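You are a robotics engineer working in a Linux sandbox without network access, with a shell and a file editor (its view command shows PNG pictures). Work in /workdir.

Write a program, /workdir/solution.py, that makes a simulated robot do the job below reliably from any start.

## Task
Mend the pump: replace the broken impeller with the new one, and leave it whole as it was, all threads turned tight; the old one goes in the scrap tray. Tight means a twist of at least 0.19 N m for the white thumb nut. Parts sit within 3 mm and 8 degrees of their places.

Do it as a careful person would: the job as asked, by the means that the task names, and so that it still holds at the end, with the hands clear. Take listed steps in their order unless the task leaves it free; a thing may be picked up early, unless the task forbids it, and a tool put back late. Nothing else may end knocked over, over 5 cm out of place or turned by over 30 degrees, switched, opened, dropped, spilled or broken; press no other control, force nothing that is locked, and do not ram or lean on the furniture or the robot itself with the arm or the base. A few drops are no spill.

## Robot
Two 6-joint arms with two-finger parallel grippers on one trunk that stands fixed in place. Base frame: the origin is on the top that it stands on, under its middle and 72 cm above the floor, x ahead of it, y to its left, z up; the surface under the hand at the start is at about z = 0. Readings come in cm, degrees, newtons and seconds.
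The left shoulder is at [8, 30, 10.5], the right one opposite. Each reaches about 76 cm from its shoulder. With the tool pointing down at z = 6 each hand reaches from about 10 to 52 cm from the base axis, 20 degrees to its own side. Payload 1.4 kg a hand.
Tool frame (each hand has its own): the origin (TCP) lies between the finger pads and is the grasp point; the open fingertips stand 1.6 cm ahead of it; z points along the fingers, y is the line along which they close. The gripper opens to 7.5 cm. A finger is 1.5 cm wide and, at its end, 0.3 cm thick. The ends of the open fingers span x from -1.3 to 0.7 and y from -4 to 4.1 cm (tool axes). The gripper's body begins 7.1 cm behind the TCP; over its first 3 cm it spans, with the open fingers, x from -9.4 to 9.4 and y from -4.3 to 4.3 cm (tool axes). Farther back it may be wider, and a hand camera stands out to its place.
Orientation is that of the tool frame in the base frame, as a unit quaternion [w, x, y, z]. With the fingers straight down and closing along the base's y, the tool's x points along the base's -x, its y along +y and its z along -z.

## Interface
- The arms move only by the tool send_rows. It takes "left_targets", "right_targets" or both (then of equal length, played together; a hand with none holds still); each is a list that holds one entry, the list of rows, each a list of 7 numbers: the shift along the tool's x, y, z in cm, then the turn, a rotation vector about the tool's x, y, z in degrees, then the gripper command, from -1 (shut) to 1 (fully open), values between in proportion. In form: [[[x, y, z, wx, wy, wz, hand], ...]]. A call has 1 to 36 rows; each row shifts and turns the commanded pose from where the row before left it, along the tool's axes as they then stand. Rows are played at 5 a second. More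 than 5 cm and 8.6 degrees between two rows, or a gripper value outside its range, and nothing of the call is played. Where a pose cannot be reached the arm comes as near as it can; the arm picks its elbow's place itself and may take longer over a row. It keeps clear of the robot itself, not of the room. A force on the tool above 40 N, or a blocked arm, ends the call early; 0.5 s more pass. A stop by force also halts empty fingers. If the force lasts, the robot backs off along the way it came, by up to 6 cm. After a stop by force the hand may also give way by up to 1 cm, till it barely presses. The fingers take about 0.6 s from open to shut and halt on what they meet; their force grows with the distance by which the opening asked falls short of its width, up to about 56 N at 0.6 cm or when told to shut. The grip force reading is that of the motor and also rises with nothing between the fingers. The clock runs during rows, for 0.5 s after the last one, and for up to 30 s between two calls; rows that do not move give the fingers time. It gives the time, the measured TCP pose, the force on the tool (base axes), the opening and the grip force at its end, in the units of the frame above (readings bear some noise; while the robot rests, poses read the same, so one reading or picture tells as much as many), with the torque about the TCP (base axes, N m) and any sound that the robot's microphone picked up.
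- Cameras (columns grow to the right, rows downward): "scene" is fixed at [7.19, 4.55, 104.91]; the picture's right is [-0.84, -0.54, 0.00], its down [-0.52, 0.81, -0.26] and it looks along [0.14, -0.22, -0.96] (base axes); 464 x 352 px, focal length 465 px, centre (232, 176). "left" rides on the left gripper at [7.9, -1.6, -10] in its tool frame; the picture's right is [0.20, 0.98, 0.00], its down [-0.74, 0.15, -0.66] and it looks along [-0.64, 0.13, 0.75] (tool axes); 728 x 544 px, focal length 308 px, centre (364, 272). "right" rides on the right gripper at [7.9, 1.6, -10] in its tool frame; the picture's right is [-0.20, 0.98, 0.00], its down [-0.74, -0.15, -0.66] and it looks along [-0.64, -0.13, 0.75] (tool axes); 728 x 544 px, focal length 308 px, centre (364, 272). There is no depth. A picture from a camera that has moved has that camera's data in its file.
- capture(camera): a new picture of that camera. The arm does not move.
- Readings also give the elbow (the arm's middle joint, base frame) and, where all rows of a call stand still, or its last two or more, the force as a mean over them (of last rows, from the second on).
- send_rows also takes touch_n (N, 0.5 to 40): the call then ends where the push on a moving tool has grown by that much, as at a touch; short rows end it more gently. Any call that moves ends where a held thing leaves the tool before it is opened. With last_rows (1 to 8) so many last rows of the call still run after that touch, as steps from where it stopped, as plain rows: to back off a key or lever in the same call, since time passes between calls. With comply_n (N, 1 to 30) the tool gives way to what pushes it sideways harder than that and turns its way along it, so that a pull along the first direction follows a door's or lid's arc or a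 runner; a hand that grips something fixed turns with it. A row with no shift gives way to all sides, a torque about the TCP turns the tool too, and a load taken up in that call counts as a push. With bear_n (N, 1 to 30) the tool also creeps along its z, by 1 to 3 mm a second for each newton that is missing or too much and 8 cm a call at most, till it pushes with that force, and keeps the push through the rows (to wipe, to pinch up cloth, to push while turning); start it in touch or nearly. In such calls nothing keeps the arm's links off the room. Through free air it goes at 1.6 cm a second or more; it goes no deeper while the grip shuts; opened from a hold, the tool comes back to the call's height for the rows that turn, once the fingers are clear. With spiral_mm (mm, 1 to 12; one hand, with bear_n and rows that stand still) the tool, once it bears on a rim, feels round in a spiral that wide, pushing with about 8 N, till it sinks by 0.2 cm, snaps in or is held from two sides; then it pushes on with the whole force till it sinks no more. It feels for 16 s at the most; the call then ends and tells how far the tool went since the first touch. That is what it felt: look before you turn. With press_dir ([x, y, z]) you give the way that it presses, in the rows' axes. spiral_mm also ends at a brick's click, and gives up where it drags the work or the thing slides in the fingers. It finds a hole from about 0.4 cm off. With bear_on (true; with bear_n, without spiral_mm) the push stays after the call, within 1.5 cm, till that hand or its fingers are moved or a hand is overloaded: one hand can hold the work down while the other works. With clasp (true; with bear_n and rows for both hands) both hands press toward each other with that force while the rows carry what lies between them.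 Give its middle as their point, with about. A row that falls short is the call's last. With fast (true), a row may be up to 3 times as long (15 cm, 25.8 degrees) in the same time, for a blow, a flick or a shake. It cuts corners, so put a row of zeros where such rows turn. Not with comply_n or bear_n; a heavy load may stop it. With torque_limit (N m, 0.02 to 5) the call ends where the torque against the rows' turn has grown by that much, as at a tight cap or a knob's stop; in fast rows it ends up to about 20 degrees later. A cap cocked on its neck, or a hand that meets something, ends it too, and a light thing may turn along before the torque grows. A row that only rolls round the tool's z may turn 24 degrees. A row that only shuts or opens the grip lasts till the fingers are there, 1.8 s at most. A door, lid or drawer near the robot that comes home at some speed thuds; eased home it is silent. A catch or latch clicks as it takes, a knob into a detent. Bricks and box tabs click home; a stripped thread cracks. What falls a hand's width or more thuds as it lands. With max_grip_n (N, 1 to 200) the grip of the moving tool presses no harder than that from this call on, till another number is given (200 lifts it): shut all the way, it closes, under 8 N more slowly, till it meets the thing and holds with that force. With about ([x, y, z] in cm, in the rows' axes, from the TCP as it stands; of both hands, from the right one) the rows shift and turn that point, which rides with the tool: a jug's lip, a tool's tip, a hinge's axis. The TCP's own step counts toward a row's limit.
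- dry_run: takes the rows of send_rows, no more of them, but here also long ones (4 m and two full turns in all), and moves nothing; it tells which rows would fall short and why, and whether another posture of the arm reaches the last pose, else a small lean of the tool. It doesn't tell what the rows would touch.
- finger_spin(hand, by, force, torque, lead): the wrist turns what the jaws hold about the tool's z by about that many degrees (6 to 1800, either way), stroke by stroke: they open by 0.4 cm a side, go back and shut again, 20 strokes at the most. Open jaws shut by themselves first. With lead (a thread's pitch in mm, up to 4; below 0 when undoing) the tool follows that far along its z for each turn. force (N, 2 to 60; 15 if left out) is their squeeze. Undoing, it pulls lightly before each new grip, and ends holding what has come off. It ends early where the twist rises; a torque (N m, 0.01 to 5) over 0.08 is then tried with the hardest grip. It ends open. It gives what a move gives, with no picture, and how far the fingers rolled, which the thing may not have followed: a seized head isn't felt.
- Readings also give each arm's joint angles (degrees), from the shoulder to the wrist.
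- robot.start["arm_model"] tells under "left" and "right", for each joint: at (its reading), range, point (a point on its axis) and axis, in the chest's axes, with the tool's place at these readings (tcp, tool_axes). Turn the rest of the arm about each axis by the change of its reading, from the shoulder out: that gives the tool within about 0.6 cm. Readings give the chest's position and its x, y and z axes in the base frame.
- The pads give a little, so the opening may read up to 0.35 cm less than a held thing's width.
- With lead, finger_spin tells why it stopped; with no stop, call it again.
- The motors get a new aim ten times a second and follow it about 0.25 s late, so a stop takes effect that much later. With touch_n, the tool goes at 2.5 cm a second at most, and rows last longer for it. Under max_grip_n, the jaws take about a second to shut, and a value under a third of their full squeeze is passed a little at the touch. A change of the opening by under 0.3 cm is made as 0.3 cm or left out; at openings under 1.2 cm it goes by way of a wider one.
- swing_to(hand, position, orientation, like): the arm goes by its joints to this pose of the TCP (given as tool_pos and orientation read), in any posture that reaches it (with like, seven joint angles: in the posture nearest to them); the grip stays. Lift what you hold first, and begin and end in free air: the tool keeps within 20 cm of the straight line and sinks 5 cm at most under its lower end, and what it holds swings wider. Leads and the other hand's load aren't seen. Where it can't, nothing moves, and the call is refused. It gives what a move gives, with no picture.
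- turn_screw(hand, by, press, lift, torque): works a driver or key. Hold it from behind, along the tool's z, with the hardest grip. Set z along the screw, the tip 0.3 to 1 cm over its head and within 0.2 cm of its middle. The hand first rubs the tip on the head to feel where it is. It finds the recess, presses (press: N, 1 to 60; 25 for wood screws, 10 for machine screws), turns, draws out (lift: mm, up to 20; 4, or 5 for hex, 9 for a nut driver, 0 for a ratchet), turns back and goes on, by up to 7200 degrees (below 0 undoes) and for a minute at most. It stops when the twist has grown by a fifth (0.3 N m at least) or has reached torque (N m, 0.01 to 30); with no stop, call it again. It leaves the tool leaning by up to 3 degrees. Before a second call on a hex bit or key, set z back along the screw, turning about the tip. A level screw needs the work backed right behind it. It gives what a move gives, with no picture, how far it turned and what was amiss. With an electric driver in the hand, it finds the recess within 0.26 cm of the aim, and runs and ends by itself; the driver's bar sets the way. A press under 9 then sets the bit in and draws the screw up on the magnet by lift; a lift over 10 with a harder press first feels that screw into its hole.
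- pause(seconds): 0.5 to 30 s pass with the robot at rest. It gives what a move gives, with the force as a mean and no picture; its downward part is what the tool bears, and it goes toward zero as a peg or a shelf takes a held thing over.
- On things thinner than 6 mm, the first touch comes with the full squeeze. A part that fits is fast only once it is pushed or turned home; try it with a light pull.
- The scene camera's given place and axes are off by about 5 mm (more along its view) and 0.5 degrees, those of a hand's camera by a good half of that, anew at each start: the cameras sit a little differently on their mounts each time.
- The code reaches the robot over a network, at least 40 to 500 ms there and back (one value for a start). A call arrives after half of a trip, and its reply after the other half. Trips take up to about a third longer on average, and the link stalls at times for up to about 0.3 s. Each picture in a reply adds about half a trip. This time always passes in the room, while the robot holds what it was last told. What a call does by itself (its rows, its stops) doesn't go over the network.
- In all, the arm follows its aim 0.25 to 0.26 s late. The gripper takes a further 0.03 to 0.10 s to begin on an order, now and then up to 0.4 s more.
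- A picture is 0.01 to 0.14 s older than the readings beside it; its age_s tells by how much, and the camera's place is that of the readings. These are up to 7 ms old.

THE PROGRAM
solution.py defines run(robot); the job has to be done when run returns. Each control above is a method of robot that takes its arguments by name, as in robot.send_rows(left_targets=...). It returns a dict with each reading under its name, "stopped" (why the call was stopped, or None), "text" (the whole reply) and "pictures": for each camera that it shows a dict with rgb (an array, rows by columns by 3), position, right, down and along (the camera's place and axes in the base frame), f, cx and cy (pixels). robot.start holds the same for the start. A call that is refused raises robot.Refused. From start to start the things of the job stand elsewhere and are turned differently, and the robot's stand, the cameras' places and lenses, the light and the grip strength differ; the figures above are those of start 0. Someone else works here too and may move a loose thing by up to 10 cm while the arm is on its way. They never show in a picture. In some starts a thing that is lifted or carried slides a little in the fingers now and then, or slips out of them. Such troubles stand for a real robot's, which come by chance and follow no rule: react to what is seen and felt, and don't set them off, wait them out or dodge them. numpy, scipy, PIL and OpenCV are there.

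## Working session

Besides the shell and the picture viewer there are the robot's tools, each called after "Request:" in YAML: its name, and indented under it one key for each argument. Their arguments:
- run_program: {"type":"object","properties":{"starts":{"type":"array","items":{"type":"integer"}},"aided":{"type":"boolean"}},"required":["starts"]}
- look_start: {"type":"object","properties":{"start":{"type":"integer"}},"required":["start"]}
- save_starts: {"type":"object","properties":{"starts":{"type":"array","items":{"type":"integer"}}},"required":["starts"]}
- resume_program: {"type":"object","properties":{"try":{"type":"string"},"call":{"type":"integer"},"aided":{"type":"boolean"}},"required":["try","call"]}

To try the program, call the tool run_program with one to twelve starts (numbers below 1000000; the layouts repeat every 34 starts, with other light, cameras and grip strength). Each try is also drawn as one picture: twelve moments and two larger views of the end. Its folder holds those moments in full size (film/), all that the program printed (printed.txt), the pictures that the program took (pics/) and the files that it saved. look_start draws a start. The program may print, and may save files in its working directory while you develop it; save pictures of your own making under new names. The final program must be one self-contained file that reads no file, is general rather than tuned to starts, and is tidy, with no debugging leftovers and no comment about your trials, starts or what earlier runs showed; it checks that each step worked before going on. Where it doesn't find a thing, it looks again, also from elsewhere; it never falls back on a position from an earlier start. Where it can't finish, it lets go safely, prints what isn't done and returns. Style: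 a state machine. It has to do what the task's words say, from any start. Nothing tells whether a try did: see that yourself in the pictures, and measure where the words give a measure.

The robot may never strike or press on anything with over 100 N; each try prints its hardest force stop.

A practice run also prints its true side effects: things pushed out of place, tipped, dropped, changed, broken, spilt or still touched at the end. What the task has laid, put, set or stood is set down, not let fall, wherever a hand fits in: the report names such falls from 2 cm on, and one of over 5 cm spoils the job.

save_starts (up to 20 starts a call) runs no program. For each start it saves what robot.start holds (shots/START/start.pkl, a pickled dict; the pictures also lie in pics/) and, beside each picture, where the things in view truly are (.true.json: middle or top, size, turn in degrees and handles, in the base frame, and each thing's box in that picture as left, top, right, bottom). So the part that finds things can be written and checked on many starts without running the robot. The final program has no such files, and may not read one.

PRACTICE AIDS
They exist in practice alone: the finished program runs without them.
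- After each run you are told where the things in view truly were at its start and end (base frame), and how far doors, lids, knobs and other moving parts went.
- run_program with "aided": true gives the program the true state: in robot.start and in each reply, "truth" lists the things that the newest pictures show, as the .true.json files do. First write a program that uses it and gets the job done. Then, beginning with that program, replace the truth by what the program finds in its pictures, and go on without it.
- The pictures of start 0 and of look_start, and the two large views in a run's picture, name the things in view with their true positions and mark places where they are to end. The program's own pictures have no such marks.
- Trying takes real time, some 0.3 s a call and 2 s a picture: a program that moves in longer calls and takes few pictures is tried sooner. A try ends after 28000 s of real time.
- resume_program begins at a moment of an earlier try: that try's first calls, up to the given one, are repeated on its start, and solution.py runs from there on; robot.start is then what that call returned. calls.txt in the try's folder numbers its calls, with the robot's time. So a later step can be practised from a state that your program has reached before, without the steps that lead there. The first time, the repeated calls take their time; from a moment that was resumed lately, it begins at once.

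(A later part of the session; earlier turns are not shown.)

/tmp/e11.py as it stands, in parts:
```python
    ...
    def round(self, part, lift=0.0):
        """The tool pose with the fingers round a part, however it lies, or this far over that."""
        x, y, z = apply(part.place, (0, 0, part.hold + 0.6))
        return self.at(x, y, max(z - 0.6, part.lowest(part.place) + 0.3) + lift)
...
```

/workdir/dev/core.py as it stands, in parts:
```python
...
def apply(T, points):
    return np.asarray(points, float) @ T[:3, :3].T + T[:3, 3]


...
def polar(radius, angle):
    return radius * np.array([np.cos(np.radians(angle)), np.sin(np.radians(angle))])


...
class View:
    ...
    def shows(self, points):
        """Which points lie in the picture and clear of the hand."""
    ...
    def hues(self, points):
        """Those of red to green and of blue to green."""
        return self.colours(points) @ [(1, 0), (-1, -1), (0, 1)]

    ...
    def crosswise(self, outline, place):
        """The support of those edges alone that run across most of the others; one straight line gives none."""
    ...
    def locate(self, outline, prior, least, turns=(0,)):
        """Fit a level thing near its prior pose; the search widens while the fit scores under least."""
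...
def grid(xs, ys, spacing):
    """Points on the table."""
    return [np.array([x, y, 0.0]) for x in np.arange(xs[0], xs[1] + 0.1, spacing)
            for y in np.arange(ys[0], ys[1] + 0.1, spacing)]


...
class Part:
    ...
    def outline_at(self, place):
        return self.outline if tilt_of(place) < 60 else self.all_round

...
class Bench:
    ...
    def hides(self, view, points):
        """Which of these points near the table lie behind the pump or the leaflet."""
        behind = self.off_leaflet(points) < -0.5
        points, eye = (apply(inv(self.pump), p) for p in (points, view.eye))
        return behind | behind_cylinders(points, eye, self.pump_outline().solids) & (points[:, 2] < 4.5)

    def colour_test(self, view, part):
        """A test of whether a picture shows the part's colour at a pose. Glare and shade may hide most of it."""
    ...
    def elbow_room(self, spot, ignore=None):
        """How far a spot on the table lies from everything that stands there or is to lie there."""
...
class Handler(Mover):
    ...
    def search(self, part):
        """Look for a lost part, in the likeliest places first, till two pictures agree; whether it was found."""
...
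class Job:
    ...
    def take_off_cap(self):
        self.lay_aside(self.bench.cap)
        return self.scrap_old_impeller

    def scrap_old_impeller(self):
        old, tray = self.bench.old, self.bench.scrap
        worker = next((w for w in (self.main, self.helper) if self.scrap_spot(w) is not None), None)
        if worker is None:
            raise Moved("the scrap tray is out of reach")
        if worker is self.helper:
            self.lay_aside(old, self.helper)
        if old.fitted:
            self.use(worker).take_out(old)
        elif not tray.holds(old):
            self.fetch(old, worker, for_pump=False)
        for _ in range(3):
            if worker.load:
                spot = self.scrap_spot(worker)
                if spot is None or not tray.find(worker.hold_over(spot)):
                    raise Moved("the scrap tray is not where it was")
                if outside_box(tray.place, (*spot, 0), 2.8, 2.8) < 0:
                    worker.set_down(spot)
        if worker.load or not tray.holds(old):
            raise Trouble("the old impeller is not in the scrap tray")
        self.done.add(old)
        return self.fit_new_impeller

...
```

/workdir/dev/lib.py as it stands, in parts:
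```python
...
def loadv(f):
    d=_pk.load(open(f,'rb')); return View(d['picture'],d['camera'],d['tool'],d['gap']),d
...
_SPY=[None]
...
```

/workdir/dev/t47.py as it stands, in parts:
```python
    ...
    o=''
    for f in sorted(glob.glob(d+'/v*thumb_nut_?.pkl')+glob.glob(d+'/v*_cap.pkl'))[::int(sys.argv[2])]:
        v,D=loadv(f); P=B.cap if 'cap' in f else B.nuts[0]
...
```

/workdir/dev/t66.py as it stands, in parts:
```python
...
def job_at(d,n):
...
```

```bash
cd /workdir && cat src/f2_handler.py
```

```text
# ---------------------------------------------------------------- loose parts

class Way(NamedTuple):
    """How the hand stands as it takes or leaves a part."""
    yaw: float
    lean: float

    def at(self, x, y, z):
        return gripping(x, y, z, *self)

    def about(self, part, back=0.0):
        """The tool pose with the fingers round a part, however it lies, or drawn back this far from it."""
        x, y, z = apply(part.place, (0, 0, part.handle[0]))
        return self.at(x, y, max(z - 0.6, part.lowest(part.place) + 0.3)) @ pose((0, 0, -back))


class Handler(Mover):
    """It also finds, picks up and sets down the parts that lie on the bench."""

    LEANS = range(-38, 43, 5)

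    # ---- finding

    def make_out(self, view, part, spots, spacing, tilts):
        """The best fit of a part near any of the spots, lying at any of the tilts; None if there is none."""
        coloured, fits = self.bench.colour_test(view, part), []
        for attitudes in map(part.attitudes, tilts):
            fits += view.hunt(part.outline_at(attitudes[0]), spots, spacing, attitudes, part.leeway, 12, 3, coloured)
        fits.sort(key=lambda fit: -fit.support - view.crosswise(part.outline_at(fit.place), fit.place))
        if part.small:
            fits = [view.in_depth(part.outline, fit.place, 6) for fit in fits if fit.support > 0.3]
        elif fits and fits[0].score < 0.7:
            propped = spread_over((0.3, 0.9, 1.5), range(-20, 21, 10), (-10, 0, 10))
            fits += [view.find(part.outline_at(fit.place), fit.place, (3, 3, 1.5, 20, 20, 10), 40, propped, 8)
                     for fit in fits[:12:2]]
        fits.sort(key=lambda fit: 0.25 * view.filled(part.outline, fit.place) - fit.support)
        log("  made out", [(round(f.support, 2), round(view.filled(part.outline, f.place), 2), round(tilt_of(f.place)), f.place[:2, 3].round(1)) for f in fits[:6]])
        return next((fit for fit in fits if self.bench.is_part(view, part, fit)), None)

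    def see_part(self, part, close=False):
        """Update the pose of a part that lies under the hand. Which way up it lies shows only from afar, at a slant."""
        arm, bench = self.arm, self.bench
        view, floor = arm.look(), bench.floor(part.spot)
        if part.small:
            fit = view.find(part.outline, part.place, part.leeway, 50)
            if fit.score < 0.8:
                fit = best_of([fit, view.in_depth(part.outline, part.place, 30)])
        else:
            fit = view.locate(part.outline_at(part.place), part.place, 0.68, part.yaws if part.period < 360 else (0,))
        telling = not close and view.slant(apply(part.place, part.outline.middle)) > 18
        if not bench.is_part(view, part, fit) or (part.fallen and part.small and telling):
            tilts = sorted(part.tilts, key=lambda tilt: abs(tilt - tilt_of(part.place)))[:None if telling else 1]
            fit = self.make_out(view, part, [np.array([*part.spot, floor])], 6, tilts)
        log(part.name, view, fit)
        if fit is None:
            part.lost = part.fallen = True
            raise Lost(f"the {part.name} is not where it was")
        part.place = fit.place
        if not part.small and tilt_of(fit.place) < (5 if arm.sightings else 9) and bench.floor(part.spot) < 1:
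            part.place = levelled(arm.learn(view, part.outline, fit.place, bench.floor(part.spot)), 1.5)

    def outlooks(self, centre, spots):
        """Tool poses to search round a centre from, each with how well it shows each of the spots."""
        arm = self.arm
        for radius, swing, roll, lean in product(range(16, 41, 6), range(-60, 61, 20), range(-100, 101, 50), (0, 15)):
            out = self.outward(centre) + swing
            tool = gripping(*(arm.base + polar(radius, out)), 14, out + roll, lean)
            if abs(out) < 100 and self.is_free(tool):
                view = arm.prospect(tool)
                hidden = self.bench.hides(view, spots + (0, 0, 0.5))
                whole = np.all([view.shows(spots + (*polar(2, angle), 0.5)) for angle in range(0, 360, 90)], 0)
                yield tool, (whole & ~hidden) * np.interp(np.linalg.norm(spots - view.eye, axis=1), (25, 38), (1, 0))

    def search(self, part):
        """Look for a lost part, in the likeliest places first, till two pictures agree; whether it was found."""
        arm, bench = self.arm, self.bench
        spots = [spot for spot in grid((0, 52), (-62, 62), 4) if apply(inv(bench.leaflet), spot)[0] < 0]
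        spots += [apply(bench.pump, (*spot, 0)) for spot in (*STUDS, (0, 0))]
        seat = apply(bench.pump @ part.seat, (0, 0, 0.3))
        spots = np.array([(*spot[:2], bench.floor(spot)) for spot in spots] + [seat])

        def around(centre, reach):
            return 1 / (1 + (np.linalg.norm(spots[:, :2] - centre[:2], axis=1) / reach) ** 3)

        odds, outlooks, finds = around(part.spot, 8), list(self.outlooks(part.spot, spots)), []
        arm.go(7.5)
        for count in range(11):
            if not outlooks or count >= 8 + 2 * len(finds):
                break
            tool, seen = max(outlooks, key=lambda outlook: odds @ outlook[1])
            outlooks = [outlook for outlook in outlooks if norm(((outlook[0] - tool) @ arm.mount)[:3, 3]) > 4]
            self.travel(tool)
            view = arm.look()
            fit = self.make_out(view, part, spots[seen > 0], 4, part.tilts)
            log("search", view, fit)
            odds *= 1 - 0.9 * seen
            if fit:
                middle = apply(fit.place, part.outline.middle)
                finds.append((middle, view.slant(middle) > 18, fit))
                alike = [find for find in finds if norm(find[0] - middle) < 1.8]
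                if len(alike) > 1:
                    part.place, part.lost = max(alike, key=lambda find: (find[1], find[2].support))[2].place, False
                    break
                odds += 3 * odds.sum() * around(middle, 2)
        return not part.lost

    # ---- picking up

    def snags(self, width, *tools):
        """How many points of the fingers, opened for this width, would come close to anything at these poses."""
        points = finger_points(min(width + 2.6, 7.5))
        return self.bench.snags(np.vstack([apply(tool, points) for tool in tools]), 0.15)

    def pick_yaw(self, part, for_pump=False):
        """The yaw to grip a part at from above, such that the hand can also bring it to its seat; or None."""
        spot, seat = part.spot, self.bench.pump @ part.seat
        low, high = self.heights_at(spot, part)
        options = []
        for roll in range(-100, 101, 10):
            yaw = self.outward(spot) + roll
            there = wrap(yaw + yaw_of(seat) - yaw_of(part.place) - self.outward(seat[:3, 3]), part.period)
            if part.standing and not self.snags(part.width, *(part.grasp(yaw, lift) for lift in (0.3, 2, 4, 6))):
                options.append((roll ** 2 + for_pump * there ** 2, yaw, self.outward(seat[:3, 3]) + there))
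        at_seat = (seat[2, 3] + part.hold, self.bench.ceiling + part.hold) if for_pump and part.period == 360 else ()
        return next((yaw for _, yaw, there in sorted(options)
                     if self.can_reach(spot, (low, high), yaw) and self.can_reach(seat[:2, 3], at_seat, there)), None)

    def approach(self, part, tool):
        """Look at a part from this pose; whether it lies much as it was taken to lie."""
        spot, place = part.spot, part.place
        self.arm.go(part.handle[1] + 2.6)
        self.travel(tool)
        self.see_part(part)
        return norm(part.spot - spot) < 2.5 and tilt_of(inv(place) @ part.place) < 15

    def shut_on(self, part, place, anyhow=False):
        """Shut the fingers on a part that lies at this pose, by its usual grip or anyhow."""
        arm = self.arm
        arm.go(0.0, 2)
        log("shut", arm)
        part.missed = arm.gap < part.narrowest - 0.35 if anyhow else abs(arm.gap - part.width) > 0.35
        if part.missed:
            raise Trouble(f"the fingers did not get the {part.name}")
        part.held, part.misjudged = inv(arm.tool) @ place, 0.0
        part.held[1, 3] -= apply(part.held, (0, 0, part.handle[0] if anyhow else part.hold + 0.6))[1]
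        part.fitted = part.fallen = part.lost = False
        part.place, part.gripped, part.tried, self.load = None, part.held, [], part

    def pick_up(self, part, for_pump=True):
        """Take a part up from where it lies, upright."""
        for _ in range(12):
            yaw = self.pick_yaw(part, for_pump)
            hover = self.bench.floor(part.spot) + part.height + (1.8 if self.arm.sightings else 4)
            if yaw is None:
                self.retrieve(part)
            elif self.approach(part, gripping(*part.spot, hover, yaw)):
                break
        else:
            raise Trouble(f"the {part.name} does not stand still and upright")
        self.glide(part.grasp(yaw, part.height + 1.2 - part.hold), 1, part.grasp(yaw, 0.6), 3, shift=1)
        self.see_part(part, close=True)
        if not part.standing:
            raise Trouble(f"the {part.name} has fallen over")
        self.arm.settle(part.grasp(yaw), 0.12, 1.0)
        self.shut_on(part, part.place)
        self.glide(shifted(self.arm.aim, (0, 0, 1.5)), 1, shift=0.75)

    def takes(self, part):
        """The ways in which the hand can take a part as it lies, each with how awkward it is."""
        yaws = {self.outward(part.spot) + roll: 0 for roll in range(-120, 121, 15)}
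        if 30 < tilt_of(part.place) < 150:  # a small part turns to fit the fingers, any other is taken along its axis
            turns = [turn for turn in range(0, 360, 15) if part.small or abs(wrap(turn, 180)) < 20]
            yaws = {bearing(part.place[:2, 2]) + turn: abs(wrap(turn, 180)) // 30 for turn in turns}
        ways, width = {}, part.handle[1]
        for way in (Way(yaw, lean) for yaw in yaws for lean in self.LEANS):
            near, tool = way.about(part, 5), way.about(part)
            over = Way(way.yaw, (way.lean + 15) / 2).at(*near[:2, 3], near[2, 3] + 2)
            free = all(self.is_free(step, closely=True) for step in (tool, near, over))
            if free and not self.snags(width, over, near):
                snags = self.snags(width, way.about(part, 2.5), shifted(tool, (0, 0, 0.3)))
                failures = sum(abs(wrap(way.yaw - yaw)) + abs(way.lean - lean) < 25 for yaw, lean in part.tried)
                if snags < 10:
                    ways[way] = snags + yaws[way.yaw] + 4 * failures
        return ways

    def effort(self, part):
        """How awkward it is for this arm to get a part; 0 if it can simply pick it up."""
        return 0 if self.pick_yaw(part) is not None else 3 + min(self.takes(part).values(), default=999)

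    def leaves(self, spot, part):
        """The ways in which the hand can leave a part at a spot, at the yaw that allows most."""
        def is_open(way):
            tools = [way.at(*spot, part.hold + lift) for lift in (0.2, part.height + 2)]
            return all(map(self.is_free, tools)) and not self.snags(part.width, *tools)

        yaws = self.outward(spot) + np.array([70, -70, 90, -90, 50, -50, 0])
        return max(([Way(yaw, lean) for lean in self.LEANS if is_open(Way(yaw, lean))] for yaw in yaws), key=len)

    def retrieve(self, part):
        """Take up a part that has fallen over or lies awkwardly, and set it down as upright as the wrist allows."""
        arm, berth, takes = self.arm, self.free_spot(part, leans=8 if part.standing else 15), self.takes(part)

        def cost(ways):
            take, leave = ways
            tilt = tilt_of(leaning(leave.lean) @ inv(take.at(0, 0, 0)) @ part.place)
            return tilt + 0.05 * abs(take.lean - 15) + 30 * takes[take]

        take, leave = min(product(takes, self.leaves(berth, part)), key=cost, default=(None, None))
        if take is None:
            raise Trouble(f"the fingers do not get at the {part.name}")
        log("retrieve", (round(take.yaw), take.lean, takes[take], round(leave.yaw), leave.lean, round(cost((take, leave))), berth))
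        with suppress(Lost):  # in the hand's shadow it may not show; then the fingers tell
            if not self.approach(part, take.about(part, 5)):
                return
        part.tried.append(take)
        near, opening = take.about(part, 5), arm.gap
        if not self.move(take.about(part), 2, shift=0.4, touch_n=7):
            arm.settle(take.about(part), 0.15, 1.5, 2)
        with suppress(Trouble):
            self.shut_on(part, part.place, anyhow=True)
        if self.load and self.move(shifted(arm.tool, (0, 0, 0.4)), near, 1, shift=0.5, touch_n=12):
            part.place, part.missed, self.load = arm.tool @ part.held, True, None
        if part.missed:
            part.lost = part.fallen = True
            self.move(float(opening), near, 1, shift=0.5)
            raise Trouble(f"the fingers did not get the {part.name}")
        foot = part.lowest(leave.at(*berth, 0) @ part.held)
        self.travel(leave.at(*berth, 2 - foot), 2)
        self.let_down(0.0)
        part.fallen, part.period = True, min(part.period, 30 if part.small else 120)

    # ---- setting down

    def free_spot(self, part, other=None, leans=0):
        """Keep a clear spot for a part that this arm reaches, best at so many leans, and also the other arm, if any."""
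        bench, workers = self.bench, [self, other] if other else [self]
        pump = bench.pump[:2, 3]

        def suits(spot):
            return (norm(spot - pump) > 13 and bench.elbow_room(spot, part) > part.radius + 0.5
                    and all(worker.reaches(spot, part) for worker in workers))

        def merit(spot):
            room = min(bench.elbow_room(spot, part) - max(part.radius, 2.5), 3.0) - 0.5 * max(16 - spot[0], 0)
            return room - 0.05 * norm(spot - pump) - 0.04 * max(abs(norm(spot - w.arm.base) - 31) for w in workers)

        def freedom(spot):
            return leans and min(len(self.leaves(spot, part)), leans)

        if part.berth is None or not suits(part.berth) or freedom(part.berth) < leans:
            spots = [spot[:2] for spot in grid((12, 47), (-46, 46), 1.5)]
            spots = [s for s in spots if norm(s - pump) > 14 and all(20 < norm(s - w.arm.base) < 48 for w in workers)]
            best = islice(filter(suits, sorted(spots, key=merit, reverse=True)), 0, 4 * leans + 1, 3)
            part.berth = max(best, key=freedom, default=None)
        if part.berth is None:
            raise Trouble(f"there is no room to lay down the {part.name}")
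        return part.berth

    def hold_over(self, spot):
        """Carry the load over a spot; gives a picture from there."""
        part = self.load
        yaw = self.best_yaw(spot, self.heights_at(spot, part))
        if yaw is None:
            raise Trouble(f"the place for the {part.name} is out of reach")
        self.travel(gripping(*spot, self.bench.floor(spot) + part.height + self.hang - part.hold + 1.0, yaw), 3)
        view = self.arm.look()
        self.see_load(view)
        return view

    def let_down(self, floor):
        """Lower the load till it touches the floor, let go and lift the hand."""
        part, arm = self.load, self.arm
        for _ in range(3):
            foot = part.lowest(arm.tool @ part.held) - floor
            stop = self.move(shifted(arm.aim, (0, 0, -max(foot, 0) - 0.8)), 2, shift=0.15, touch_n=6)
            log("touch", arm)
            if stop and part.lowest(arm.tool @ part.held) < floor + 0.7:
                break
        part.place, self.load = levelled(arm.tool @ part.held, part.outline.middle[2]), None
        part.place[2, 3] = np.clip(part.place[2, 3], floor - 0.25, floor + 0.25)
        arm.go(arm.gap + 1.7, 1, shifted(arm.aim, (0, 0, part.height - part.hold + 1.2)), 4, shift=1.5)

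    def set_down(self, spot):
        """Stand the load, which is held over this spot, on it, and see that it is there."""
        part, arm, floor = self.load, self.arm, self.bench.floor(spot)
        facing = yaw_of(arm.tool @ part.held)
        tools = (upright(*spot, floor, facing + roll) @ inv(part.held) for roll in self.ROLLS)
        level = next(filter(self.is_free, tools), None)
        if level is None:
            part.fallen = True
        else:
            self.glide(shifted(level, (0, 0, 1.2)), 1, shift=1)
        self.let_down(floor)
        self.see_part(part)

    def lay_down(self, other=None):
        """Set the load down on the table, where this arm and the other one, if any, can reach it."""
        spot = self.free_spot(self.load, other)
        self.hold_over(spot)
        self.set_down(spot)
```

```bash
cd /workdir && sed -n 385,425p runs/041_start459/log.txt | cut -c1-260; ls runs/041_start459 | grep '^v4[3-5].*png'
```

```text
  #419 lined (array([-0.09, -0.09,  1.67, -0.01, -0.09, -0.08]), 1432.0)
  #424 see load 0.74 n=31 (35.28 18.99 10.53 | -0.1 -0.2 -114.6) | body[35.0,18.9,5.2]y-113t0 new[35.0,18.9,8.0]y-113t0 cap[35.3,18.9,11.3]y-151t0
  #424   firm (0.59, 0.65, array([ 0.26, -0.07, -0.16,  0.01,  0.01,  0.  ]))
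  #424 see pump 0.90 n=185 (35.02 18.98 -0.02 | 0.0 0.2 -114.7) | body[35.0,18.9,5.2]y-113t0 new[35.0,18.9,8.0]y-113t0 cap[35.3,18.9,11.3]y-151t0
  #424 lined (array([-0.11,  0.2 ,  1.06,  0.2 , -0.04,  0.17]), 1437.8)
  #426 sunk (array([-0.03, -0.05,  0.56, -0.15, -0.02,  0.18]), array([ 2.9, -1.3,  0.9]))
  #427 t=1443.2 press (34.78 19.06 10.15 | -0.2 -0.2 -17.6) lag=[ 0.18 -0.15 -0.19] F=[-0.5  0.5  5.3] Tz=-0.04 gap=1.56   | body[35.0,18.9,5.2]y-113t0 new[35.0,18.9,8.0]y-113t0 cap[35.1,18.9,10.4]y-151t0
  #427 height 0.16
  #428 t=1445.2 press (34.58 19.12 9.39 | -0.2 -0.6 -17.5) lag=[ 0.38 -0.2  -1.08] F=[-3.   1.3 26.3] Tz=-0.02 gap=1.56  {'heard': 'snap'} | body[35.0,18.9,5.2]y-113t0 new[35.0,18.9,8.0]y-113t0 cap[35.0,18.9,10.3]y-152t1
  #428 height -0.6
  #430 see pump 0.88 n=188 (35.04 19.00 0.02 | -0.1 0.1 -114.6) | body[35.0,18.9,5.2]y-113t0 new[35.0,18.9,8.0]y-113t0 cap[35.0,18.9,10.3]y-152t0
  #430 see seated 0.72 n=54 (35.05 19.04 9.51 | 0.3 -0.0 -114.6) | body[35.0,18.9,5.2]y-113t0 new[35.0,18.9,8.0]y-113t0 cap[35.0,18.9,10.3]y-152t0
  #430 proud [-0.03 -0.01 -0.   -0.09  0.26  0.  ]
== fit_cover #430 t=1447.7
  #433 see cover 0.88 n=189 (16.40 8.32 0.20 | -0.9 -0.3 -158.8) | cover[16.7,7.3,2.1]y-157t0
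  #435   made out []
  #435 pic cover
fit_cover: the cover is not where it was
== back_off #435 t=1457.2
== put_in_order #437 t=1461.8
  #440   made out [(0.81, 0.5, 1, array([16.4,  8.5])), (0.52, 0.5, 1, array([16.4,  8.5])), (0.51, 0.5, 1, array([16.4,  8.5])), (0.45, 0.5, 0, array([36.1, 18.5])), (0.44, 0.5, 0, array([35.5, 18.7])), (0.39, 0.5, 0, array([34.1, 17.6]))]
  #440 see search 0.97 n=207 (16.41 8.49 0.06 | -0.6 -0.2 -158.9) | cover[16.7,7.3,2.1]y-157t0
  #442   made out [(0.79, 0.5, 1, array([16.5,  8.4])), (0.5, 0.5, 3, array([16.5,  8.5])), (0.33, 0.5, 120, array([19.9,  7.3])), (0.27, 0.5, 124, array([31.2, 20.8])), (0.26, 0.5, 121, array([19.7,  3.7])), (0.26, 0.5, 0, array([16.5,  8.8]))]
  #442 see search 0.96 n=204 (16.54 8.40 0.09 | -0.6 0.0 -158.7) | cover[16.7,7.3,2.1]y-157t0
== fit_cover #442 t=1485.3
  #445 see cover 0.93 n=190 (16.47 8.43 0.15 | -0.7 -0.1 -158.5) | cover[16.7,7.3,2.1]y-157t0
  #447   made out []
  #447 pic cover
fit_cover: the cover is not where it was
== back_off #447 t=1502.6
== put_in_order #449 t=1507.1
  #452   made out [(0.8, 0.5, 1, array([16.4,  8.5])), (0.8, 0.5, 1, array([16.4,  8.5])), (0.5, 0.5, 3, array([16.4,  8.6])), (0.37, 0.5, 0, array([35.6, 18.7])), (0.33, 0.5, 0, array([35.6, 18.7])), (0.3, 0.5, 1, array([35.2, 18.6]))]
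  #452 see search 0.97 n=207 (16.41 8.48 0.11 | -0.5 0.3 -158.8) | cover[16.7,7.3,2.1]y-157t0
  #454   made out [(0.8, 0.5, 1, array([16.3,  8.4])), (0.53, 0.5, 1, array([16.3,  8.4])), (0.52, 0.5, 1, array([16.3,  8.4])), (0.47, 0.5, 0, array([35.9, 18.2])), (0.46, 0.5, 0, array([35.4, 18.6])), (0.41, 0.5, 1, array([33.8, 17.3]))]
  #454 see search 0.97 n=207 (16.29 8.43 0.06 | -0.6 -0.2 -159.2) | cover[16.7,7.3,2.1]y-157t0
== fit_cover #454 t=1528.3
  #457 see cover 0.95 n=189 (16.50 8.49 0.09 | -0.7 0.0 -158.5) | cover[16.7,7.3,2.1]y-157t0
  #459   made out []
  #459 pic cover
fit_cover: the cover is not where it was
== back_off #459 t=1547.4
v430_pump.png
v430_seated.png
v433_cover.png
v435_cover.png
v440_search.png
v442_search.png
v445_cover.png
v447_cover.png
v452_search.png
v454_search.png
v457_cover.png
v459_cover.png
```

View /workdir/runs/041_start459/v435_cover.png

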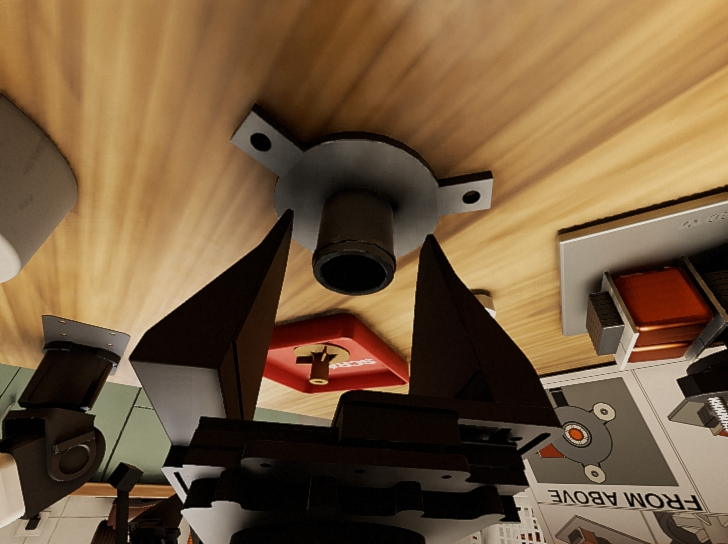

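```bash
cd /workdir && cat src/b_vision.py; cat dev/t66.py
```

```text
# ---------------------------------------------------------------- outlines in pictures

class Outline:
    """Points and tangents along a thing's edges, and upright cylinders that may hide them."""

    def __init__(self, middle=0.0, mouths=()):
        self.mouths = mouths  # the heights at which a hole along its axis opens
        self.points = np.zeros((0, 3))
        self.tangents = np.zeros((0, 3))
        self.flanks = np.zeros(0)  # how far a point stands aside from its axis, as seen by the eye
        self.solids = []
        self.middle = np.array([0, 0, middle], float)

    @property
    def size(self):
        return float(np.linalg.norm(self.points - self.middle, axis=1).mean())

    def add(self, points, tangents, flanks=0.0):
        self.points = np.vstack([self.points, points])
        self.tangents = np.vstack([self.tangents, tangents])
        self.flanks = np.concatenate([self.flanks, np.zeros(len(points)) + flanks])
        return self

    def ring(self, centre, radius, count, arc=(0, 360)):
        a = np.radians(arc[0] + (np.arange(count) + 0.5) / count * (arc[1] - arc[0]))
        rim = np.stack([np.cos(a), np.sin(a), 0 * a], 1)
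        return self.add(np.add(centre, radius * rim), np.cross([0, 0, 1], rim))

    def line(self, a, b, count, flank=0.0):
        a, b = np.array(a, float), np.array(b, float)
        t = (np.arange(count)[:, None] + 0.5) / count
        return self.add(a + t * (b - a), np.tile((b - a) / norm(b - a), (count, 1)), flank)

    def box(self, x0, x1, y0, y1, z, spacing, corner=0.0):
        for y in (y0, y1):
            self.line((x0 + corner, y, z), (x1 - corner, y, z), int((x1 - x0) / spacing))
        for x in (x0, x1):
            self.line((x, y0 + corner, z), (x, y1 - corner, z), int((y1 - y0) / spacing))
        return self

    def solid(self, x, y, radius, low, high):
        self.solids.append((x, y, radius, low, high))
        return self

    def pillar(self, x, y, radius, low, high, count):
        """An upright cylinder and its two flanks."""
        for flank in (-radius, radius):
            self.line((x, y, low), (x, y, high), count, flank)
        return self.solid(x, y, radius - 0.04, low, high)

    def join(self, other, place, edges=True):
        if edges:
            self.add(apply(place, other.points), other.tangents @ place[:3, :3].T, other.flanks)
        for x, y, radius, low, high in other.solids:
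            x, y, z = apply(place, (x, y, 0))
            self.solid(x, y, radius, low + z, high + z)
        return self

    def seen_from(self, eye):
        sight = eye[:2] - self.points[:, :2]
        reach = np.maximum(np.linalg.norm(sight, axis=1), 1e-6)
        sine = np.clip(self.flanks / reach, -1, 1)[:, None]
        aside = (sight[:, ::-1] * (-1, 1) * np.sqrt(1 - sine ** 2) + sight * sine) / reach[:, None]
        return self.points + np.pad(aside * self.flanks[:, None], ((0, 0), (0, 1)))


def behind_cylinders(points, eye, solids):
    sight = eye - points
    hidden = np.zeros(len(points), bool)
    flat = sight[:, :2]
    rise = np.where(np.abs(sight[:, 2]) < 1e-6, 1e-6, sight[:, 2])
    for x, y, radius, low, high in solids:
        levels = (low - points[:, 2]) / rise, (high - points[:, 2]) / rise
        first, last = np.maximum(np.minimum(*levels), 0.003), np.minimum(np.maximum(*levels), 1.0)
        start = points[:, :2] - (x, y)
        t = -(start * flat).sum(1) / ((flat * flat).sum(1) + 1e-9)
        t = np.clip(t, first, np.maximum(first, last))
        hidden |= (last > first) & (np.linalg.norm(start + t[:, None] * flat, axis=1) < radius)
    return hidden


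def behind_fingers(points, eye, gap):
    """Which points (tool axes) the fingers or the gripper's body hide from the eye."""
    hidden = np.zeros(len(points), bool)
    sight = eye - points
    pieces = [[(0, 0, 1, -6.3), (1, 0, 0, 1.5)]]
    for side in (-1, 1):
        common = [(1, 0, 0, 0.7), (0, -side, 0, 0.05 - gap / 2), (0, 0, 1, 1.7), (-1, 0, 0.95, 2.1)]
        pieces.append(common + [(0, side, 0.2, gap / 2 + 0.66)])
        pieces.append(common + [(0, side, 0.43, gap / 2 + 0.36), (0, 0, 1, -0.8)])
    for planes in pieces:
        planes = np.array(planes, float)
        room = planes[:, 3] - points @ planes[:, :3].T
        rate = sight @ planes[:, :3].T
        t = room / np.where(np.abs(rate) < 1e-9, 1e-9, rate)
        enter = np.where(rate < 0, t, 0).max(1)
        leave = np.where(rate >= 0, t, 1).min(1)
        hidden |= leave > np.maximum(enter, 0) + 0.002
    return hidden


class Fit(NamedTuple):
    place: np.ndarray
    count: int      # of the outline's points that are in view
    score: float    # the share of them that lie on edges
    support: float  # the same, weighted by how near and clear the edges are


def best_of(fits):
    return max(fits, key=lambda fit: fit.support)


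class View:
    """A picture with its camera's pose; for a hand's camera also the tool's pose and opening."""

    def __init__(self, picture, camera=None, tool=None, gap=None):
        self.rgb = np.ascontiguousarray(picture["rgb"])
        self.camera = camera_pose(picture) if camera is None else camera
        self.tool, self.gap = tool, gap
        self.f = picture["f"]
        self.centre = np.array([picture["cx"], picture["cy"]]) - 0.5
        self.size = np.array(self.rgb.shape[1::-1])

    @cached_property
    def smooth(self):
        return cv2.GaussianBlur(self.rgb.astype(np.float32), (0, 0), 0.8)

    @cached_property
    def slopes(self):
        toned = 16 * np.sqrt(self.smooth + 12)
        return cv2.Sobel(toned, cv2.CV_32F, 1, 0) / 8, cv2.Sobel(toned, cv2.CV_32F, 0, 1) / 8

    @property
    def eye(self):
        return self.camera[:3, 3]

    def project(self, points):
        q = (np.asarray(points) - self.eye) @ self.camera[:3, :3]
        return self.centre + self.f * q[..., :2] / np.maximum(q[..., 2:], 0.1)

    def ray(self, pixels):
        q = (np.asarray(pixels, float) - self.centre) / self.f
        return np.concatenate([q, np.ones(q.shape[:-1] + (1,))], -1) @ self.camera[:3, :3].T

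    def depths(self, point, distances):
        """Steps for find, along the line of sight to a point."""
        sight = (point - self.eye) / norm(point - self.eye)
        return [np.concatenate([distance * sight, np.zeros(3)]) for distance in distances]

    def slant(self, point):
        """The angle between the line of sight to a point and the vertical."""
        sight = self.eye - point
        return bearing((sight[2], norm(sight[:2])))

    def shows(self, points):
        """Which points lie in the picture and clear of the hand."""
        pixels = self.project(points)
        seen = ((pixels > 3) & (pixels < self.size - 4)).all(1)
        if self.tool is not None:
            back = inv(self.tool)
            seen &= ~behind_fingers(apply(back, points), apply(back, self.eye), self.gap)
        return seen

    def colours(self, points):
        """The logarithms of red, green and blue at a list or grid of points."""
        pixels = self.project(points).astype(np.float32)
        colours = cv2.remap(self.smooth, pixels.reshape(len(pixels), -1, 2), None, cv2.INTER_LINEAR)
        return np.log(colours + 10).reshape(*pixels.shape[:-1], 3)

    def hues(self, points):
        """Those of red to green and of blue to green."""
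        return self.colours(points) @ [(1, 0), (-1, -1), (0, 1)]

    def filled(self, outline, place):
        """How bright the mouth of a thing's hole is against its rim: near 0 if the hole is there, 0.5 if none shows."""
        eye = apply(inv(place), self.eye) - outline.middle
        for z in outline.mouths:
            if eye[2] * np.sign(z - outline.middle[2]) > 0.3 * norm(eye):
                rings = (apply(place, [(*polar(radius, a), z) for a in range(0, 360, 30)]) for radius in (0.1, 0.48))
                hole, rim = (np.median(self.colours(ring).mean(1)) for ring in rings)
                return min(float(np.exp(hole - rim)), 1.2)
        return 0.5

    def trace(self, outline, place):
        """The visible points of an outline: their places, pixels and normals in the picture."""
        eye = apply(inv(place), self.eye)
        points = outline.seen_from(eye)
        seen = self.shows(apply(place, points)) & ~behind_cylinders(points, eye, outline.solids)
        points = points[seen]
        pixels = self.project(apply(place, points))
        along = self.project(apply(place, points + 0.01 * outline.tangents[seen])) - pixels
        along /= np.linalg.norm(along, axis=1, keepdims=True) + 1e-12
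        return points, pixels, along[:, ::-1] * (-1, 1)

    @cached_property
    def edge_maps(self):
        """For twelve directions: how clear an edge lies within a pixel or two."""
        gx, gy = self.slopes
        xx, yy, xy = (gx * gx).mean(2), (gy * gy).mean(2), (gx * gy).mean(2)
        maps = []
        for angle in range(0, 180, 15):
            c, s = polar(1, angle).astype(np.float32)
            across = np.maximum(c * c * xx + 2 * c * s * xy + s * s * yy, 0)
            edge = np.maximum(np.sqrt(across) - 1.5 * np.sqrt(np.maximum(xx + yy - across, 0)), 0)
            edge = cv2.dilate(edge / (edge + 3.5), np.ones((3, 3), np.uint8))
            maps.append(cv2.GaussianBlur(edge, (0, 0), 1.5))
        return np.array(maps)

    def nearest_edges(self, pixels, normals, reach):
        """How far along each normal the likeliest edge lies, and how clear it is (0 to 1)."""
        steps = np.arange(-reach - 0.5, reach + 0.51, 0.5)
        grid = (pixels[:, None] + steps[:, None] * normals[:, None]).astype(np.float32)
        gx, gy = (cv2.remap(g, grid, None, cv2.INTER_CUBIC) for g in self.slopes)
        nx, ny = normals[:, 0, None, None], normals[:, 1, None, None]
        across = np.sqrt(((gx * nx + gy * ny) ** 2).mean(2))
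        along = np.sqrt(((gy * nx - gx * ny) ** 2).mean(2))
        mid = across[:, 1:-1]
        peak = (mid >= across[:, :-2]) & (mid > across[:, 2:]) & (mid > 2 * along[:, 1:-1]) & (mid > 1.2)
        merit = peak * mid / (mid + 5) * np.exp(-(steps[1:-1] / reach) ** 2)
        best, rows = merit.argmax(1) + 1, np.arange(len(pixels))
        a, b, c = (across[rows, best + k] for k in (-1, 0, 1))
        between = np.clip(0.5 * (a - c) / (a - 2 * b + c - 1e-9), -1, 1)
        return steps[best] + 0.5 * between, (merit.max(1) > 0) * b / (b + 5)

    def refine(self, outline, place, prior, sigma, reaches=(4, 3, 2, 1.5)):
        """Draw an outline onto the picture's edges; sigma is how far it may lie from the prior."""
        stiffness = 1 / np.square(sigma)
        small = np.array([1e-3] * 3 + [1e-2] * 3)
        for reach in reaches:
            points, pixels, normals = self.trace(outline, place)
            if len(points) < 8:
                break
            away, weight = self.nearest_edges(pixels, normals, reach)
            goal = pixels + away[:, None] * normals

            def miss(T):
                return ((self.project(apply(T, points)) - goal) * normals).sum(1)

            slope = np.stack([(miss(displaced(place, d, outline.middle)) - miss(place)) / d.sum()
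                              for d in np.diag(small)], 1)
            for _ in range(4):
                error = miss(place)
                w = weight / (1 + (error / (0.35 * reach)) ** 2) ** 2
                drift = displacement(prior, place, outline.middle)
                step = np.linalg.solve(slope.T @ (slope * w[:, None]) + np.diag(stiffness),
                                       -slope.T @ (w * error) - stiffness * drift)
                place = displaced(place, step, outline.middle)
        return self.judge(outline, place)

    def judge(self, outline, place):
        _, pixels, normals = self.trace(outline, place)
        if len(pixels) < 8:
            return Fit(place, 0, 0.0, 0.0)
        away, weight = self.nearest_edges(pixels, normals, 1.5)
        score = float(np.mean((weight > 0) & (np.abs(away) < 1.0)))
        return Fit(place, len(pixels), score, float(np.mean(np.sqrt(weight) * np.exp(-away ** 2))))

    def crosswise(self, outline, place):
        """The support of those edges alone that run across most of the others; one straight line gives none."""
        _, pixels, normals = self.trace(outline, place)
        if len(pixels) < 8:
            return 0.0
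        away, weight = self.nearest_edges(pixels, normals, 1.5)
        across = (normals @ np.linalg.eigh(normals.T @ normals)[1][:, 0]) ** 2
        return float(np.average(np.sqrt(weight) * np.exp(-away ** 2), weights=across + 1e-9))

    def candidates(self, outline, guesses, reach, level, least=12):
        """Slide the outline over the picture from each guess, level or across the sight; the best poses come first."""
        reach, stride = int(reach), 2 if reach > 20 else 1
        maps = np.pad(self.edge_maps, ((0, 0), (reach, reach), (reach, reach)))
        found = []
        for guess in guesses:
            _, pixels, normals = self.trace(outline, guess)
            if len(pixels) < 12:
                continue
            bins = np.round(np.arctan2(normals[:, 1], normals[:, 0]) * 12 / np.pi).astype(int) % 12
            total = sum(maps[k, y:y + 2 * reach + 1:stride, x:x + 2 * reach + 1:stride]
                        for k, (x, y) in zip(bins, np.round(pixels).astype(int))) / max(len(pixels), least)
            row, column = np.unravel_index(total.argmax(), total.shape)
            middle = apply(guess, outline.middle)
            ray, sight = self.ray(self.project(middle) + stride * np.array([column, row]) - reach), middle - self.eye
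            normal = np.array([0, 0, -1]) if level else sight
            moved = ray * (normal @ sight) / max(normal @ ray, 1e-3)
            found.append((float(total[row, column]), shifted(guess, moved - sight)))
        return [place for _, place in sorted(found, key=lambda item: -item[0])]

    def find(self, outline, prior, sigma, reach, variants=((0,) * 6,), tries=4):
        """The best fit of an outline within reach pixels of the prior and its variants."""
        guesses = [displaced(prior, np.array(v, float), outline.middle) for v in variants]
        starts = self.candidates(outline, guesses, reach, sigma[2] < sigma[0])[:tries]
        if 0 < reach < 20:
            starts.append(prior)
        fits = [self.refine(outline, start, prior, sigma) for start in starts]
        return self.polish(outline, best_of(fits or [self.judge(outline, prior)]), prior, sigma)

    def polish(self, outline, fit, prior, sigma):
        """Start afresh from poses close to a fit for as long as that finds a better one."""
        hop = np.minimum([0, 0, 0.3] + [7 / outline.size] * 3, sigma)
        mixed = [(0, 0, a, b, c, 0) for a in (-1, 0, 1) for b in (-1, 1) for c in (-1, 1)]
        hops = np.vstack([np.diag(hop)[2:], hop * mixed, -np.diag(hop)[2:]])
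        for _ in range(4):
            guesses = [displaced(fit.place, step, outline.middle) for step in hops]
            starts = self.candidates(outline, guesses, 5, sigma[2] < sigma[0])[:5]
            better = best_of([fit] + [self.refine(outline, start, prior, sigma, (2.5, 2, 1.5)) for start in starts])
            if better.support < fit.support + 0.005:
                break
            fit = better
        return fit

    def locate(self, outline, prior, least, turns=(0,)):
        """Fit a level thing near its prior pose; the search widens while the fit scores under least."""
        fit = self.find(outline, prior, (1, 1, 0.3, 1.5, 1.5, 4), 14, spread_over(yaw=turns), 6)
        for reach, heights, tilts in ((60, (-0.6, 0, 0.6), (-1.5, 1.5)),
                                      (130, np.linspace(-1.4, 1.4, 5), (-4.5, -1.5, 1.5, 4.5))):
            if fit.score < least:
                steps = spread_over(heights, tilts, turns if len(turns) > 1 else (-4, 0, 4))
                wider = self.find(outline, prior, (3, 3, heights[-1], 5, 5, 5), reach, steps, 10)
                fit = wider if wider.support > fit.support + 0.04 else fit
        return fit

    def in_depth(self, outline, prior, reach):
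        """Fit a small thing that may be nearer or farther than its prior pose."""
        depths = self.depths(apply(prior, outline.middle), np.linspace(-0.6, 0.6, 5))
        return self.find(outline, prior, (0.5, 0.5, 0.5, 0.3, 0.3, 10), reach, depths)

    def hunt(self, outline, spots, spacing, attitudes, sigma, tries, alike=12, likely=lambda place: True):
        """Likely fits near the spots, in any of the attitudes, no more than alike in one place; the best first."""
        guesses = [shifted(attitude, spot) for spot in spots for attitude in attitudes]
        reach = min(0.6 * spacing * self.f / min((norm(self.eye - spot) for spot in spots), default=1), 60)
        starts, middles = [], np.zeros((0, 3))
        for start in self.candidates(outline, guesses, reach, True, 0.4 * len(outline.points)):
            middle = apply(start, outline.middle)
            if len(starts) < tries and (np.linalg.norm(middles - middle, axis=1) < 1.5).sum() < alike and likely(start):
                starts, middles = starts + [start], np.vstack([middles, middle])
        return sorted((self.refine(outline, start, start, sigma) for start in starts), key=lambda fit: -fit.support)


def grid(xs, ys, spacing):
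    """Points on the table."""
    return [np.array([x, y, 0.0]) for x in np.arange(xs[0], xs[1] + 0.1, spacing)
            for y in np.arange(ys[0], ys[1] + 0.1, spacing)]


def turned(yaws):
    return [upright(0, 0, 0, yaw) for yaw in yaws]


def camera_pose(picture):
    axes = np.array([picture["right"], picture["down"], picture["along"]], float).T
    return pose(picture["position"], np.degrees(Rotation.from_matrix(axes).as_rotvec()))


def spread_over(z=(0,), tilt=(0,), yaw=(0,)):
    """Steps for View.find: every mix of these heights, tilts and turns."""
    return [(0, 0, dz, a, b, c) for dz in z for a in tilt for b in tilt for c in yaw]


import sys,glob,re,io,contextlib,pickle
from lib import *
import lib
lib.KEEP[0]=False
class U(pickle.Unpickler):
    def find_class(s,m,n):
        if m=='sol' and n=='_spy': return lambda:None
        return globals()[n] if m=='sol' else super().find_class(m,n)
def job_at(d,n):
    fs=sorted(f for f in glob.glob(d+'/state_*') if int(f.split('_')[2])<n)
    job,_=U(open(fs[-1],'rb')).load(); B=Bench()
    for p,q in zip(job.bench.parts,B.parts):
        for k,v in vars(q).items():
            if k in ('tilts','warmth','outline','leeway','all_round','rim') or not hasattr(p,k): setattr(p,k,v)
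    import types
    for w in job.workers: w.arm.robot=types.SimpleNamespace(start=pickle.load(open('shots/7/start.pkl','rb')))
    return job
if __name__=='__main__':
  for f,src,k,spot in [('runs/030_start428/v189_thumb_nut_3.pkl','runs/029_start428',2,(35.9,-31))]+[(f,'runs/029_start423',4,(33,-28)) for f in sorted(glob.glob('runs/029_start423/v2[45]*_search.pkl'))]:
    v,d=loadv(f); job=job_at(src,174 if k==2 else 243); p=job.bench.parts[k]
    o=io.StringIO()
    with contextlib.redirect_stdout(o): fit=job.main.make_out(v,p,[np.array([*spot,0])] if k==2 else [s for s in grid((10,50),(-50,10),4) if v.shows(s[None])[0]],6 if k==2 else 4,p.tilts)
    print(f[5:],fit and (round(fit.score,2),round(tilt_of(fit.place)),apply(fit.place,p.outline.middle)),re.findall(r'warmth (.*)',o.getvalue()))
```

```bash
cd /workdir && cat > dev/t100.py <<'E'
from t66 import *
import types
lib._SPY[0]=types.SimpleNamespace(truth=None)
d='runs/041_start459'
for n in (433,435,447,459):
    v,dd=loadv(f'{d}/v{n}_cover.pkl'); job=job_at(d,n); b=job.bench; p=b.cover
    fit=v.locate(p.outline_at(p.place),p.place,0.68,(0,))
    mid=apply(fit.place,p.outline.middle)
    table=np.array([s for s in grid((2,50),(-56,56),4) if b.elbow_room(s[:2])>0.5]); table=table[v.shows(table)]
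    plain=np.percentile(v.hues(table)@(1,-1),75)
    face=[v.camera[:3,:2]@polar(sh*2.5,a) for sh in (0.4,0.7) for a in range(0,360,20)]
    w=v.hues(mid+face)@(1,-1)-plain
    print(n,round(fit.score,2),fit.count,len(p.outline.points),'cross',round(v.crosswise(p.outline,fit.place),2),'hides',b.hides(v,[mid]),'col',b.colour_test(v,p)(fit.place),'plain',round(plain,2),np.percentile(w,[0,20,50,80,100]).round(2), p.outline.middle)
E
python3 dev/t100.py; cat dev/t92.py | head -40
```

```text
433 0.88 189 207 cross 0.67 hides [False] col True plain 0.84 [-0.85 -0.74 -0.44 -0.35 -0.32] [0.  0.  1.5]
435 0.88 161 207 cross 0.7 hides [False] col False plain 0.76 [-0.77 -0.32 -0.22 -0.14 -0.07] [0.  0.  1.5]
447 0.86 161 207 cross 0.68 hides [False] col False plain 0.74 [-0.76 -0.34 -0.23 -0.16  0.03] [0.  0.  1.5]
459 0.86 162 207 cross 0.67 hides [False] col False plain 0.75 [-0.78 -0.31 -0.23 -0.16 -0.04] [0.  0.  1.5]
from t66 import *
for kind in ('old','new'):
  bad=[];n0=0;cross=0
  for f in sorted(glob.glob(f'runs/03[2-8]_start*/v*_{kind}_impeller.pkl')):
    v,d=loadv(f)
    if d['P'] is None: continue
    n=int(re.search(r'/v(\d+)_',f)[1]); dd=f.rsplit('/',1)[0]
    job=job_at(dd,n); B=job.bench; n0+=1
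    if not B.colour_test(v,getattr(B,kind))(d['P']): bad.append(f[5:])
    cross+=B.colour_test(v,B.new if kind=='old' else B.old)(d['P'])
  print(kind,n0,'rejected',bad,'passes as the other',cross)
```

```bash
cd /workdir && cat > dev/t101.py <<'E'
from t66 import *
import types
lib._SPY[0]=types.SimpleNamespace(truth=None)
res={}
for kind,pat in (('cover','cover'),('cap','cap'),('nut','thumb_nut_?'),('new','new_impeller'),('old','old_impeller')):
  out=[]
  for f in sorted(glob.glob(f'runs/0[34][0-9]_start*/v*_{pat}.pkl')):
    if not re.search(r'/v\d+_'+pat.replace('?','.')+r'\.pkl',f): continue
    if int(f[5:8])<37: continue
    v,d=loadv(f)
    if d['P'] is None: continue
    n=int(re.search(r'/v(\d+)_',f)[1]); dd=f.rsplit('/',1)[0]
    try: job=job_at(dd,n)
    except Exception as e: continue
    b=job.bench; p=b.nuts[0] if kind=='nut' else getattr(b,kind)
    mid=apply(d['P'],p.outline.middle)
    table=np.array([s for s in grid((2,50),(-56,56),4) if b.elbow_room(s[:2])>0.5]); table=table[v.shows(table)]
    if len(table)<3: continue
    plain=np.percentile(v.hues(table)@(1,-1),75)
    face=[v.camera[:3,:2]@polar(sh*min(p.radius,2.5),a) for sh in (0.4,0.7) for a in range(0,360,20)]
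    w=v.hues(mid+face)@(1,-1)-plain
    out.append((round(float(np.percentile(w,22 if kind in('cover','nut','new') else 78)),2),f[5:]))
  out.sort(reverse=kind in('cover','nut','new'))
  print(kind,len(out),p.warmth,out[:8],'median',out[len(out)//2][0])
E
time python3 dev/t101.py
```

```text
cover 185 (-9, -0.4) [(-0.41, '040_start3090/v279_cover.pkl'), (-0.45, '041_start4110/v290_cover.pkl'), (-0.45, '038_start455/v287_cover.pkl'), (-0.46, '040_start3062/v267_cover.pkl'), (-0.48, '041_start4106/v262_cover.pkl'), (-0.48, '040_start3077/v228_cover.pkl'), (-0.49, '040_start3086/v231_cover.pkl'), (-0.52, '038_start450/v134_cover.pkl')] median -0.73
cap 241 (0.5, 9) [(0.75, '038_start469/v181_cap.pkl'), (0.76, '038_start469/v178_cap.pkl'), (0.81, '038_start415/v242_cap.pkl'), (0.9, '038_start459/v177_cap.pkl'), (0.91, '039_start2064/v221_cap.pkl'), (0.91, '041_start469/v274_cap.pkl'), (0.93, '038_start469/v395_cap.pkl'), (0.93, '040_start3076/v205_cap.pkl')] median 1.32
nut 519 (-9, -0.3) [(-0.4, '039_start2045/v297_thumb_nut_1.pkl'), (-0.4, '038_start475/v471_thumb_nut_3.pkl'), (-0.42, '039_start2068/v340_thumb_nut_2.pkl'), (-0.43, '041_start4084/v370_thumb_nut_2.pkl'), (-0.43, '040_start3090/v372_thumb_nut_2.pkl'), (-0.43, '039_start2050/v396_thumb_nut_2.pkl'), (-0.43, '038_start473/v410_thumb_nut_2.pkl'), (-0.44, '041_start4110/v458_thumb_nut_3.pkl')] median -0.69
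new 237 (-9, -0.3) [(-0.06, '038_start469/v317_new_impeller.pkl'), (-0.34, '038_start469/v319_new_impeller.pkl'), (-0.47, '040_start3093/v034_new_impeller.pkl'), (-0.47, '039_start2068/v033_new_impeller.pkl'), (-0.5, '041_start4110/v235_new_impeller.pkl'), (-0.5, '039_start2060/v035_new_impeller.pkl'), (-0.51, '039_start2069/v033_new_impeller.pkl'), (-0.51, '039_start2054/v033_new_impeller.pkl')] median -0.72
old 95 (-0.16, 9) [(-0.63, '038_start459/v289_old_impeller.pkl'), (-0.57, '038_start459/v257_old_impeller.pkl'), (-0.57, '038_start469/v241_old_impeller.pkl'), (-0.56, '038_start459/v254_old_impeller.pkl'), (-0.47, '038_start469/v243_old_impeller.pkl'), (-0.32, '038_start469/v253_old_impeller.pkl'), (-0.06, '041_start4090/v194_old_impeller.pkl'), (-0.01, '038_start459/v307_old_impeller.pkl')] median 0.28
real	1m44.527s
user	1m35.838s
sys	0m2.149s
```

```bash
cd /workdir && grep -H -E "^[a-z_]+: " runs/03[79]_start*/log.txt runs/040_start*/log.txt | cut -c6-200; echo; grep -H -c "made out" runs/03[79]_start*/log.txt runs/040_start*/log.txt | grep -v ':0'
```

```text
037_start1020/log.txt:take_off_cap: the cap does not come out
037_start1020/log.txt:take_off_cap: the left arm was stopped: stopped in row 7 (left hand): the arm was blocked; the commanded pose is now the measured one
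037_start1020/log.txt:take_off_cap: the left camera does not find the pump's rim
037_start1020/log.txt:take_off_cap: the left camera does not find the pump's rim
037_start1020/log.txt:take_off_cap: the left camera does not find the pump's rim
037_start1020/log.txt:take_off_cap: the left camera does not find the pump's rim
037_start1020/log.txt:fit_cover: the cover is not where it was
037_start1021/log.txt:fit_cap: the cap has slid in the fingers
037_start1023/log.txt:screw_on_nut: the thumb nut 2 is not where it was
037_start1026/log.txt:take_off_nut: the thumb nut 2 slipped out of the fingers
037_start1026/log.txt:screw_on_nut: the fingers did not get the thumb nut 2
037_start1031/log.txt:fit_cap: the cap has slid in the fingers
037_start1031/log.txt:screw_on_nut: the thumb nut 2 slipped out of the fingers
037_start1046/log.txt:fit_cap: the cap slipped out of the fingers
037_start1046/log.txt:fit_cover: the pump is not where it was
037_start1046/log.txt:get_ready: the left camera does not find the pump
037_start1046/log.txt:screw_on_nut: the thumb nut 1 is not where it was
039_start2047/log.txt:take_off_cover: the cover slipped out of the fingers
039_start2050/log.txt:fit_cap: the cap is not where it was
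039_start2063/log.txt:screw_on_nut: the thumb nut 1 is not where it was
040_start3068/log.txt:fit_cap: the cap is not where it was
040_start3079/log.txt:scrap_old_impeller: the old impeller slipped out of the fingers
040_start3079/log.txt:fit_cover: the cover has slid in the fingers
040_start3085/log.txt:fit_cap: the cap is not where it was
040_start3090/log.txt:take_off_cap: the cap slipped out of the fingers
040_start3090/log.txt:scrap_old_impeller: the scrap tray is not where it was

runs/037_start1020/log.txt:3
runs/037_start1023/log.txt:5
runs/037_start1026/log.txt:9
runs/037_start1031/log.txt:3
runs/037_start1046/log.txt:7
runs/039_start2047/log.txt:2
runs/039_start2050/log.txt:4
runs/039_start2063/log.txt:4
runs/040_start3062/log.txt:1
runs/040_start3068/log.txt:4
runs/040_start3072/log.txt:1
runs/040_start3079/log.txt:3
runs/040_start3085/log.txt:4
runs/040_start3090/log.txt:5
```

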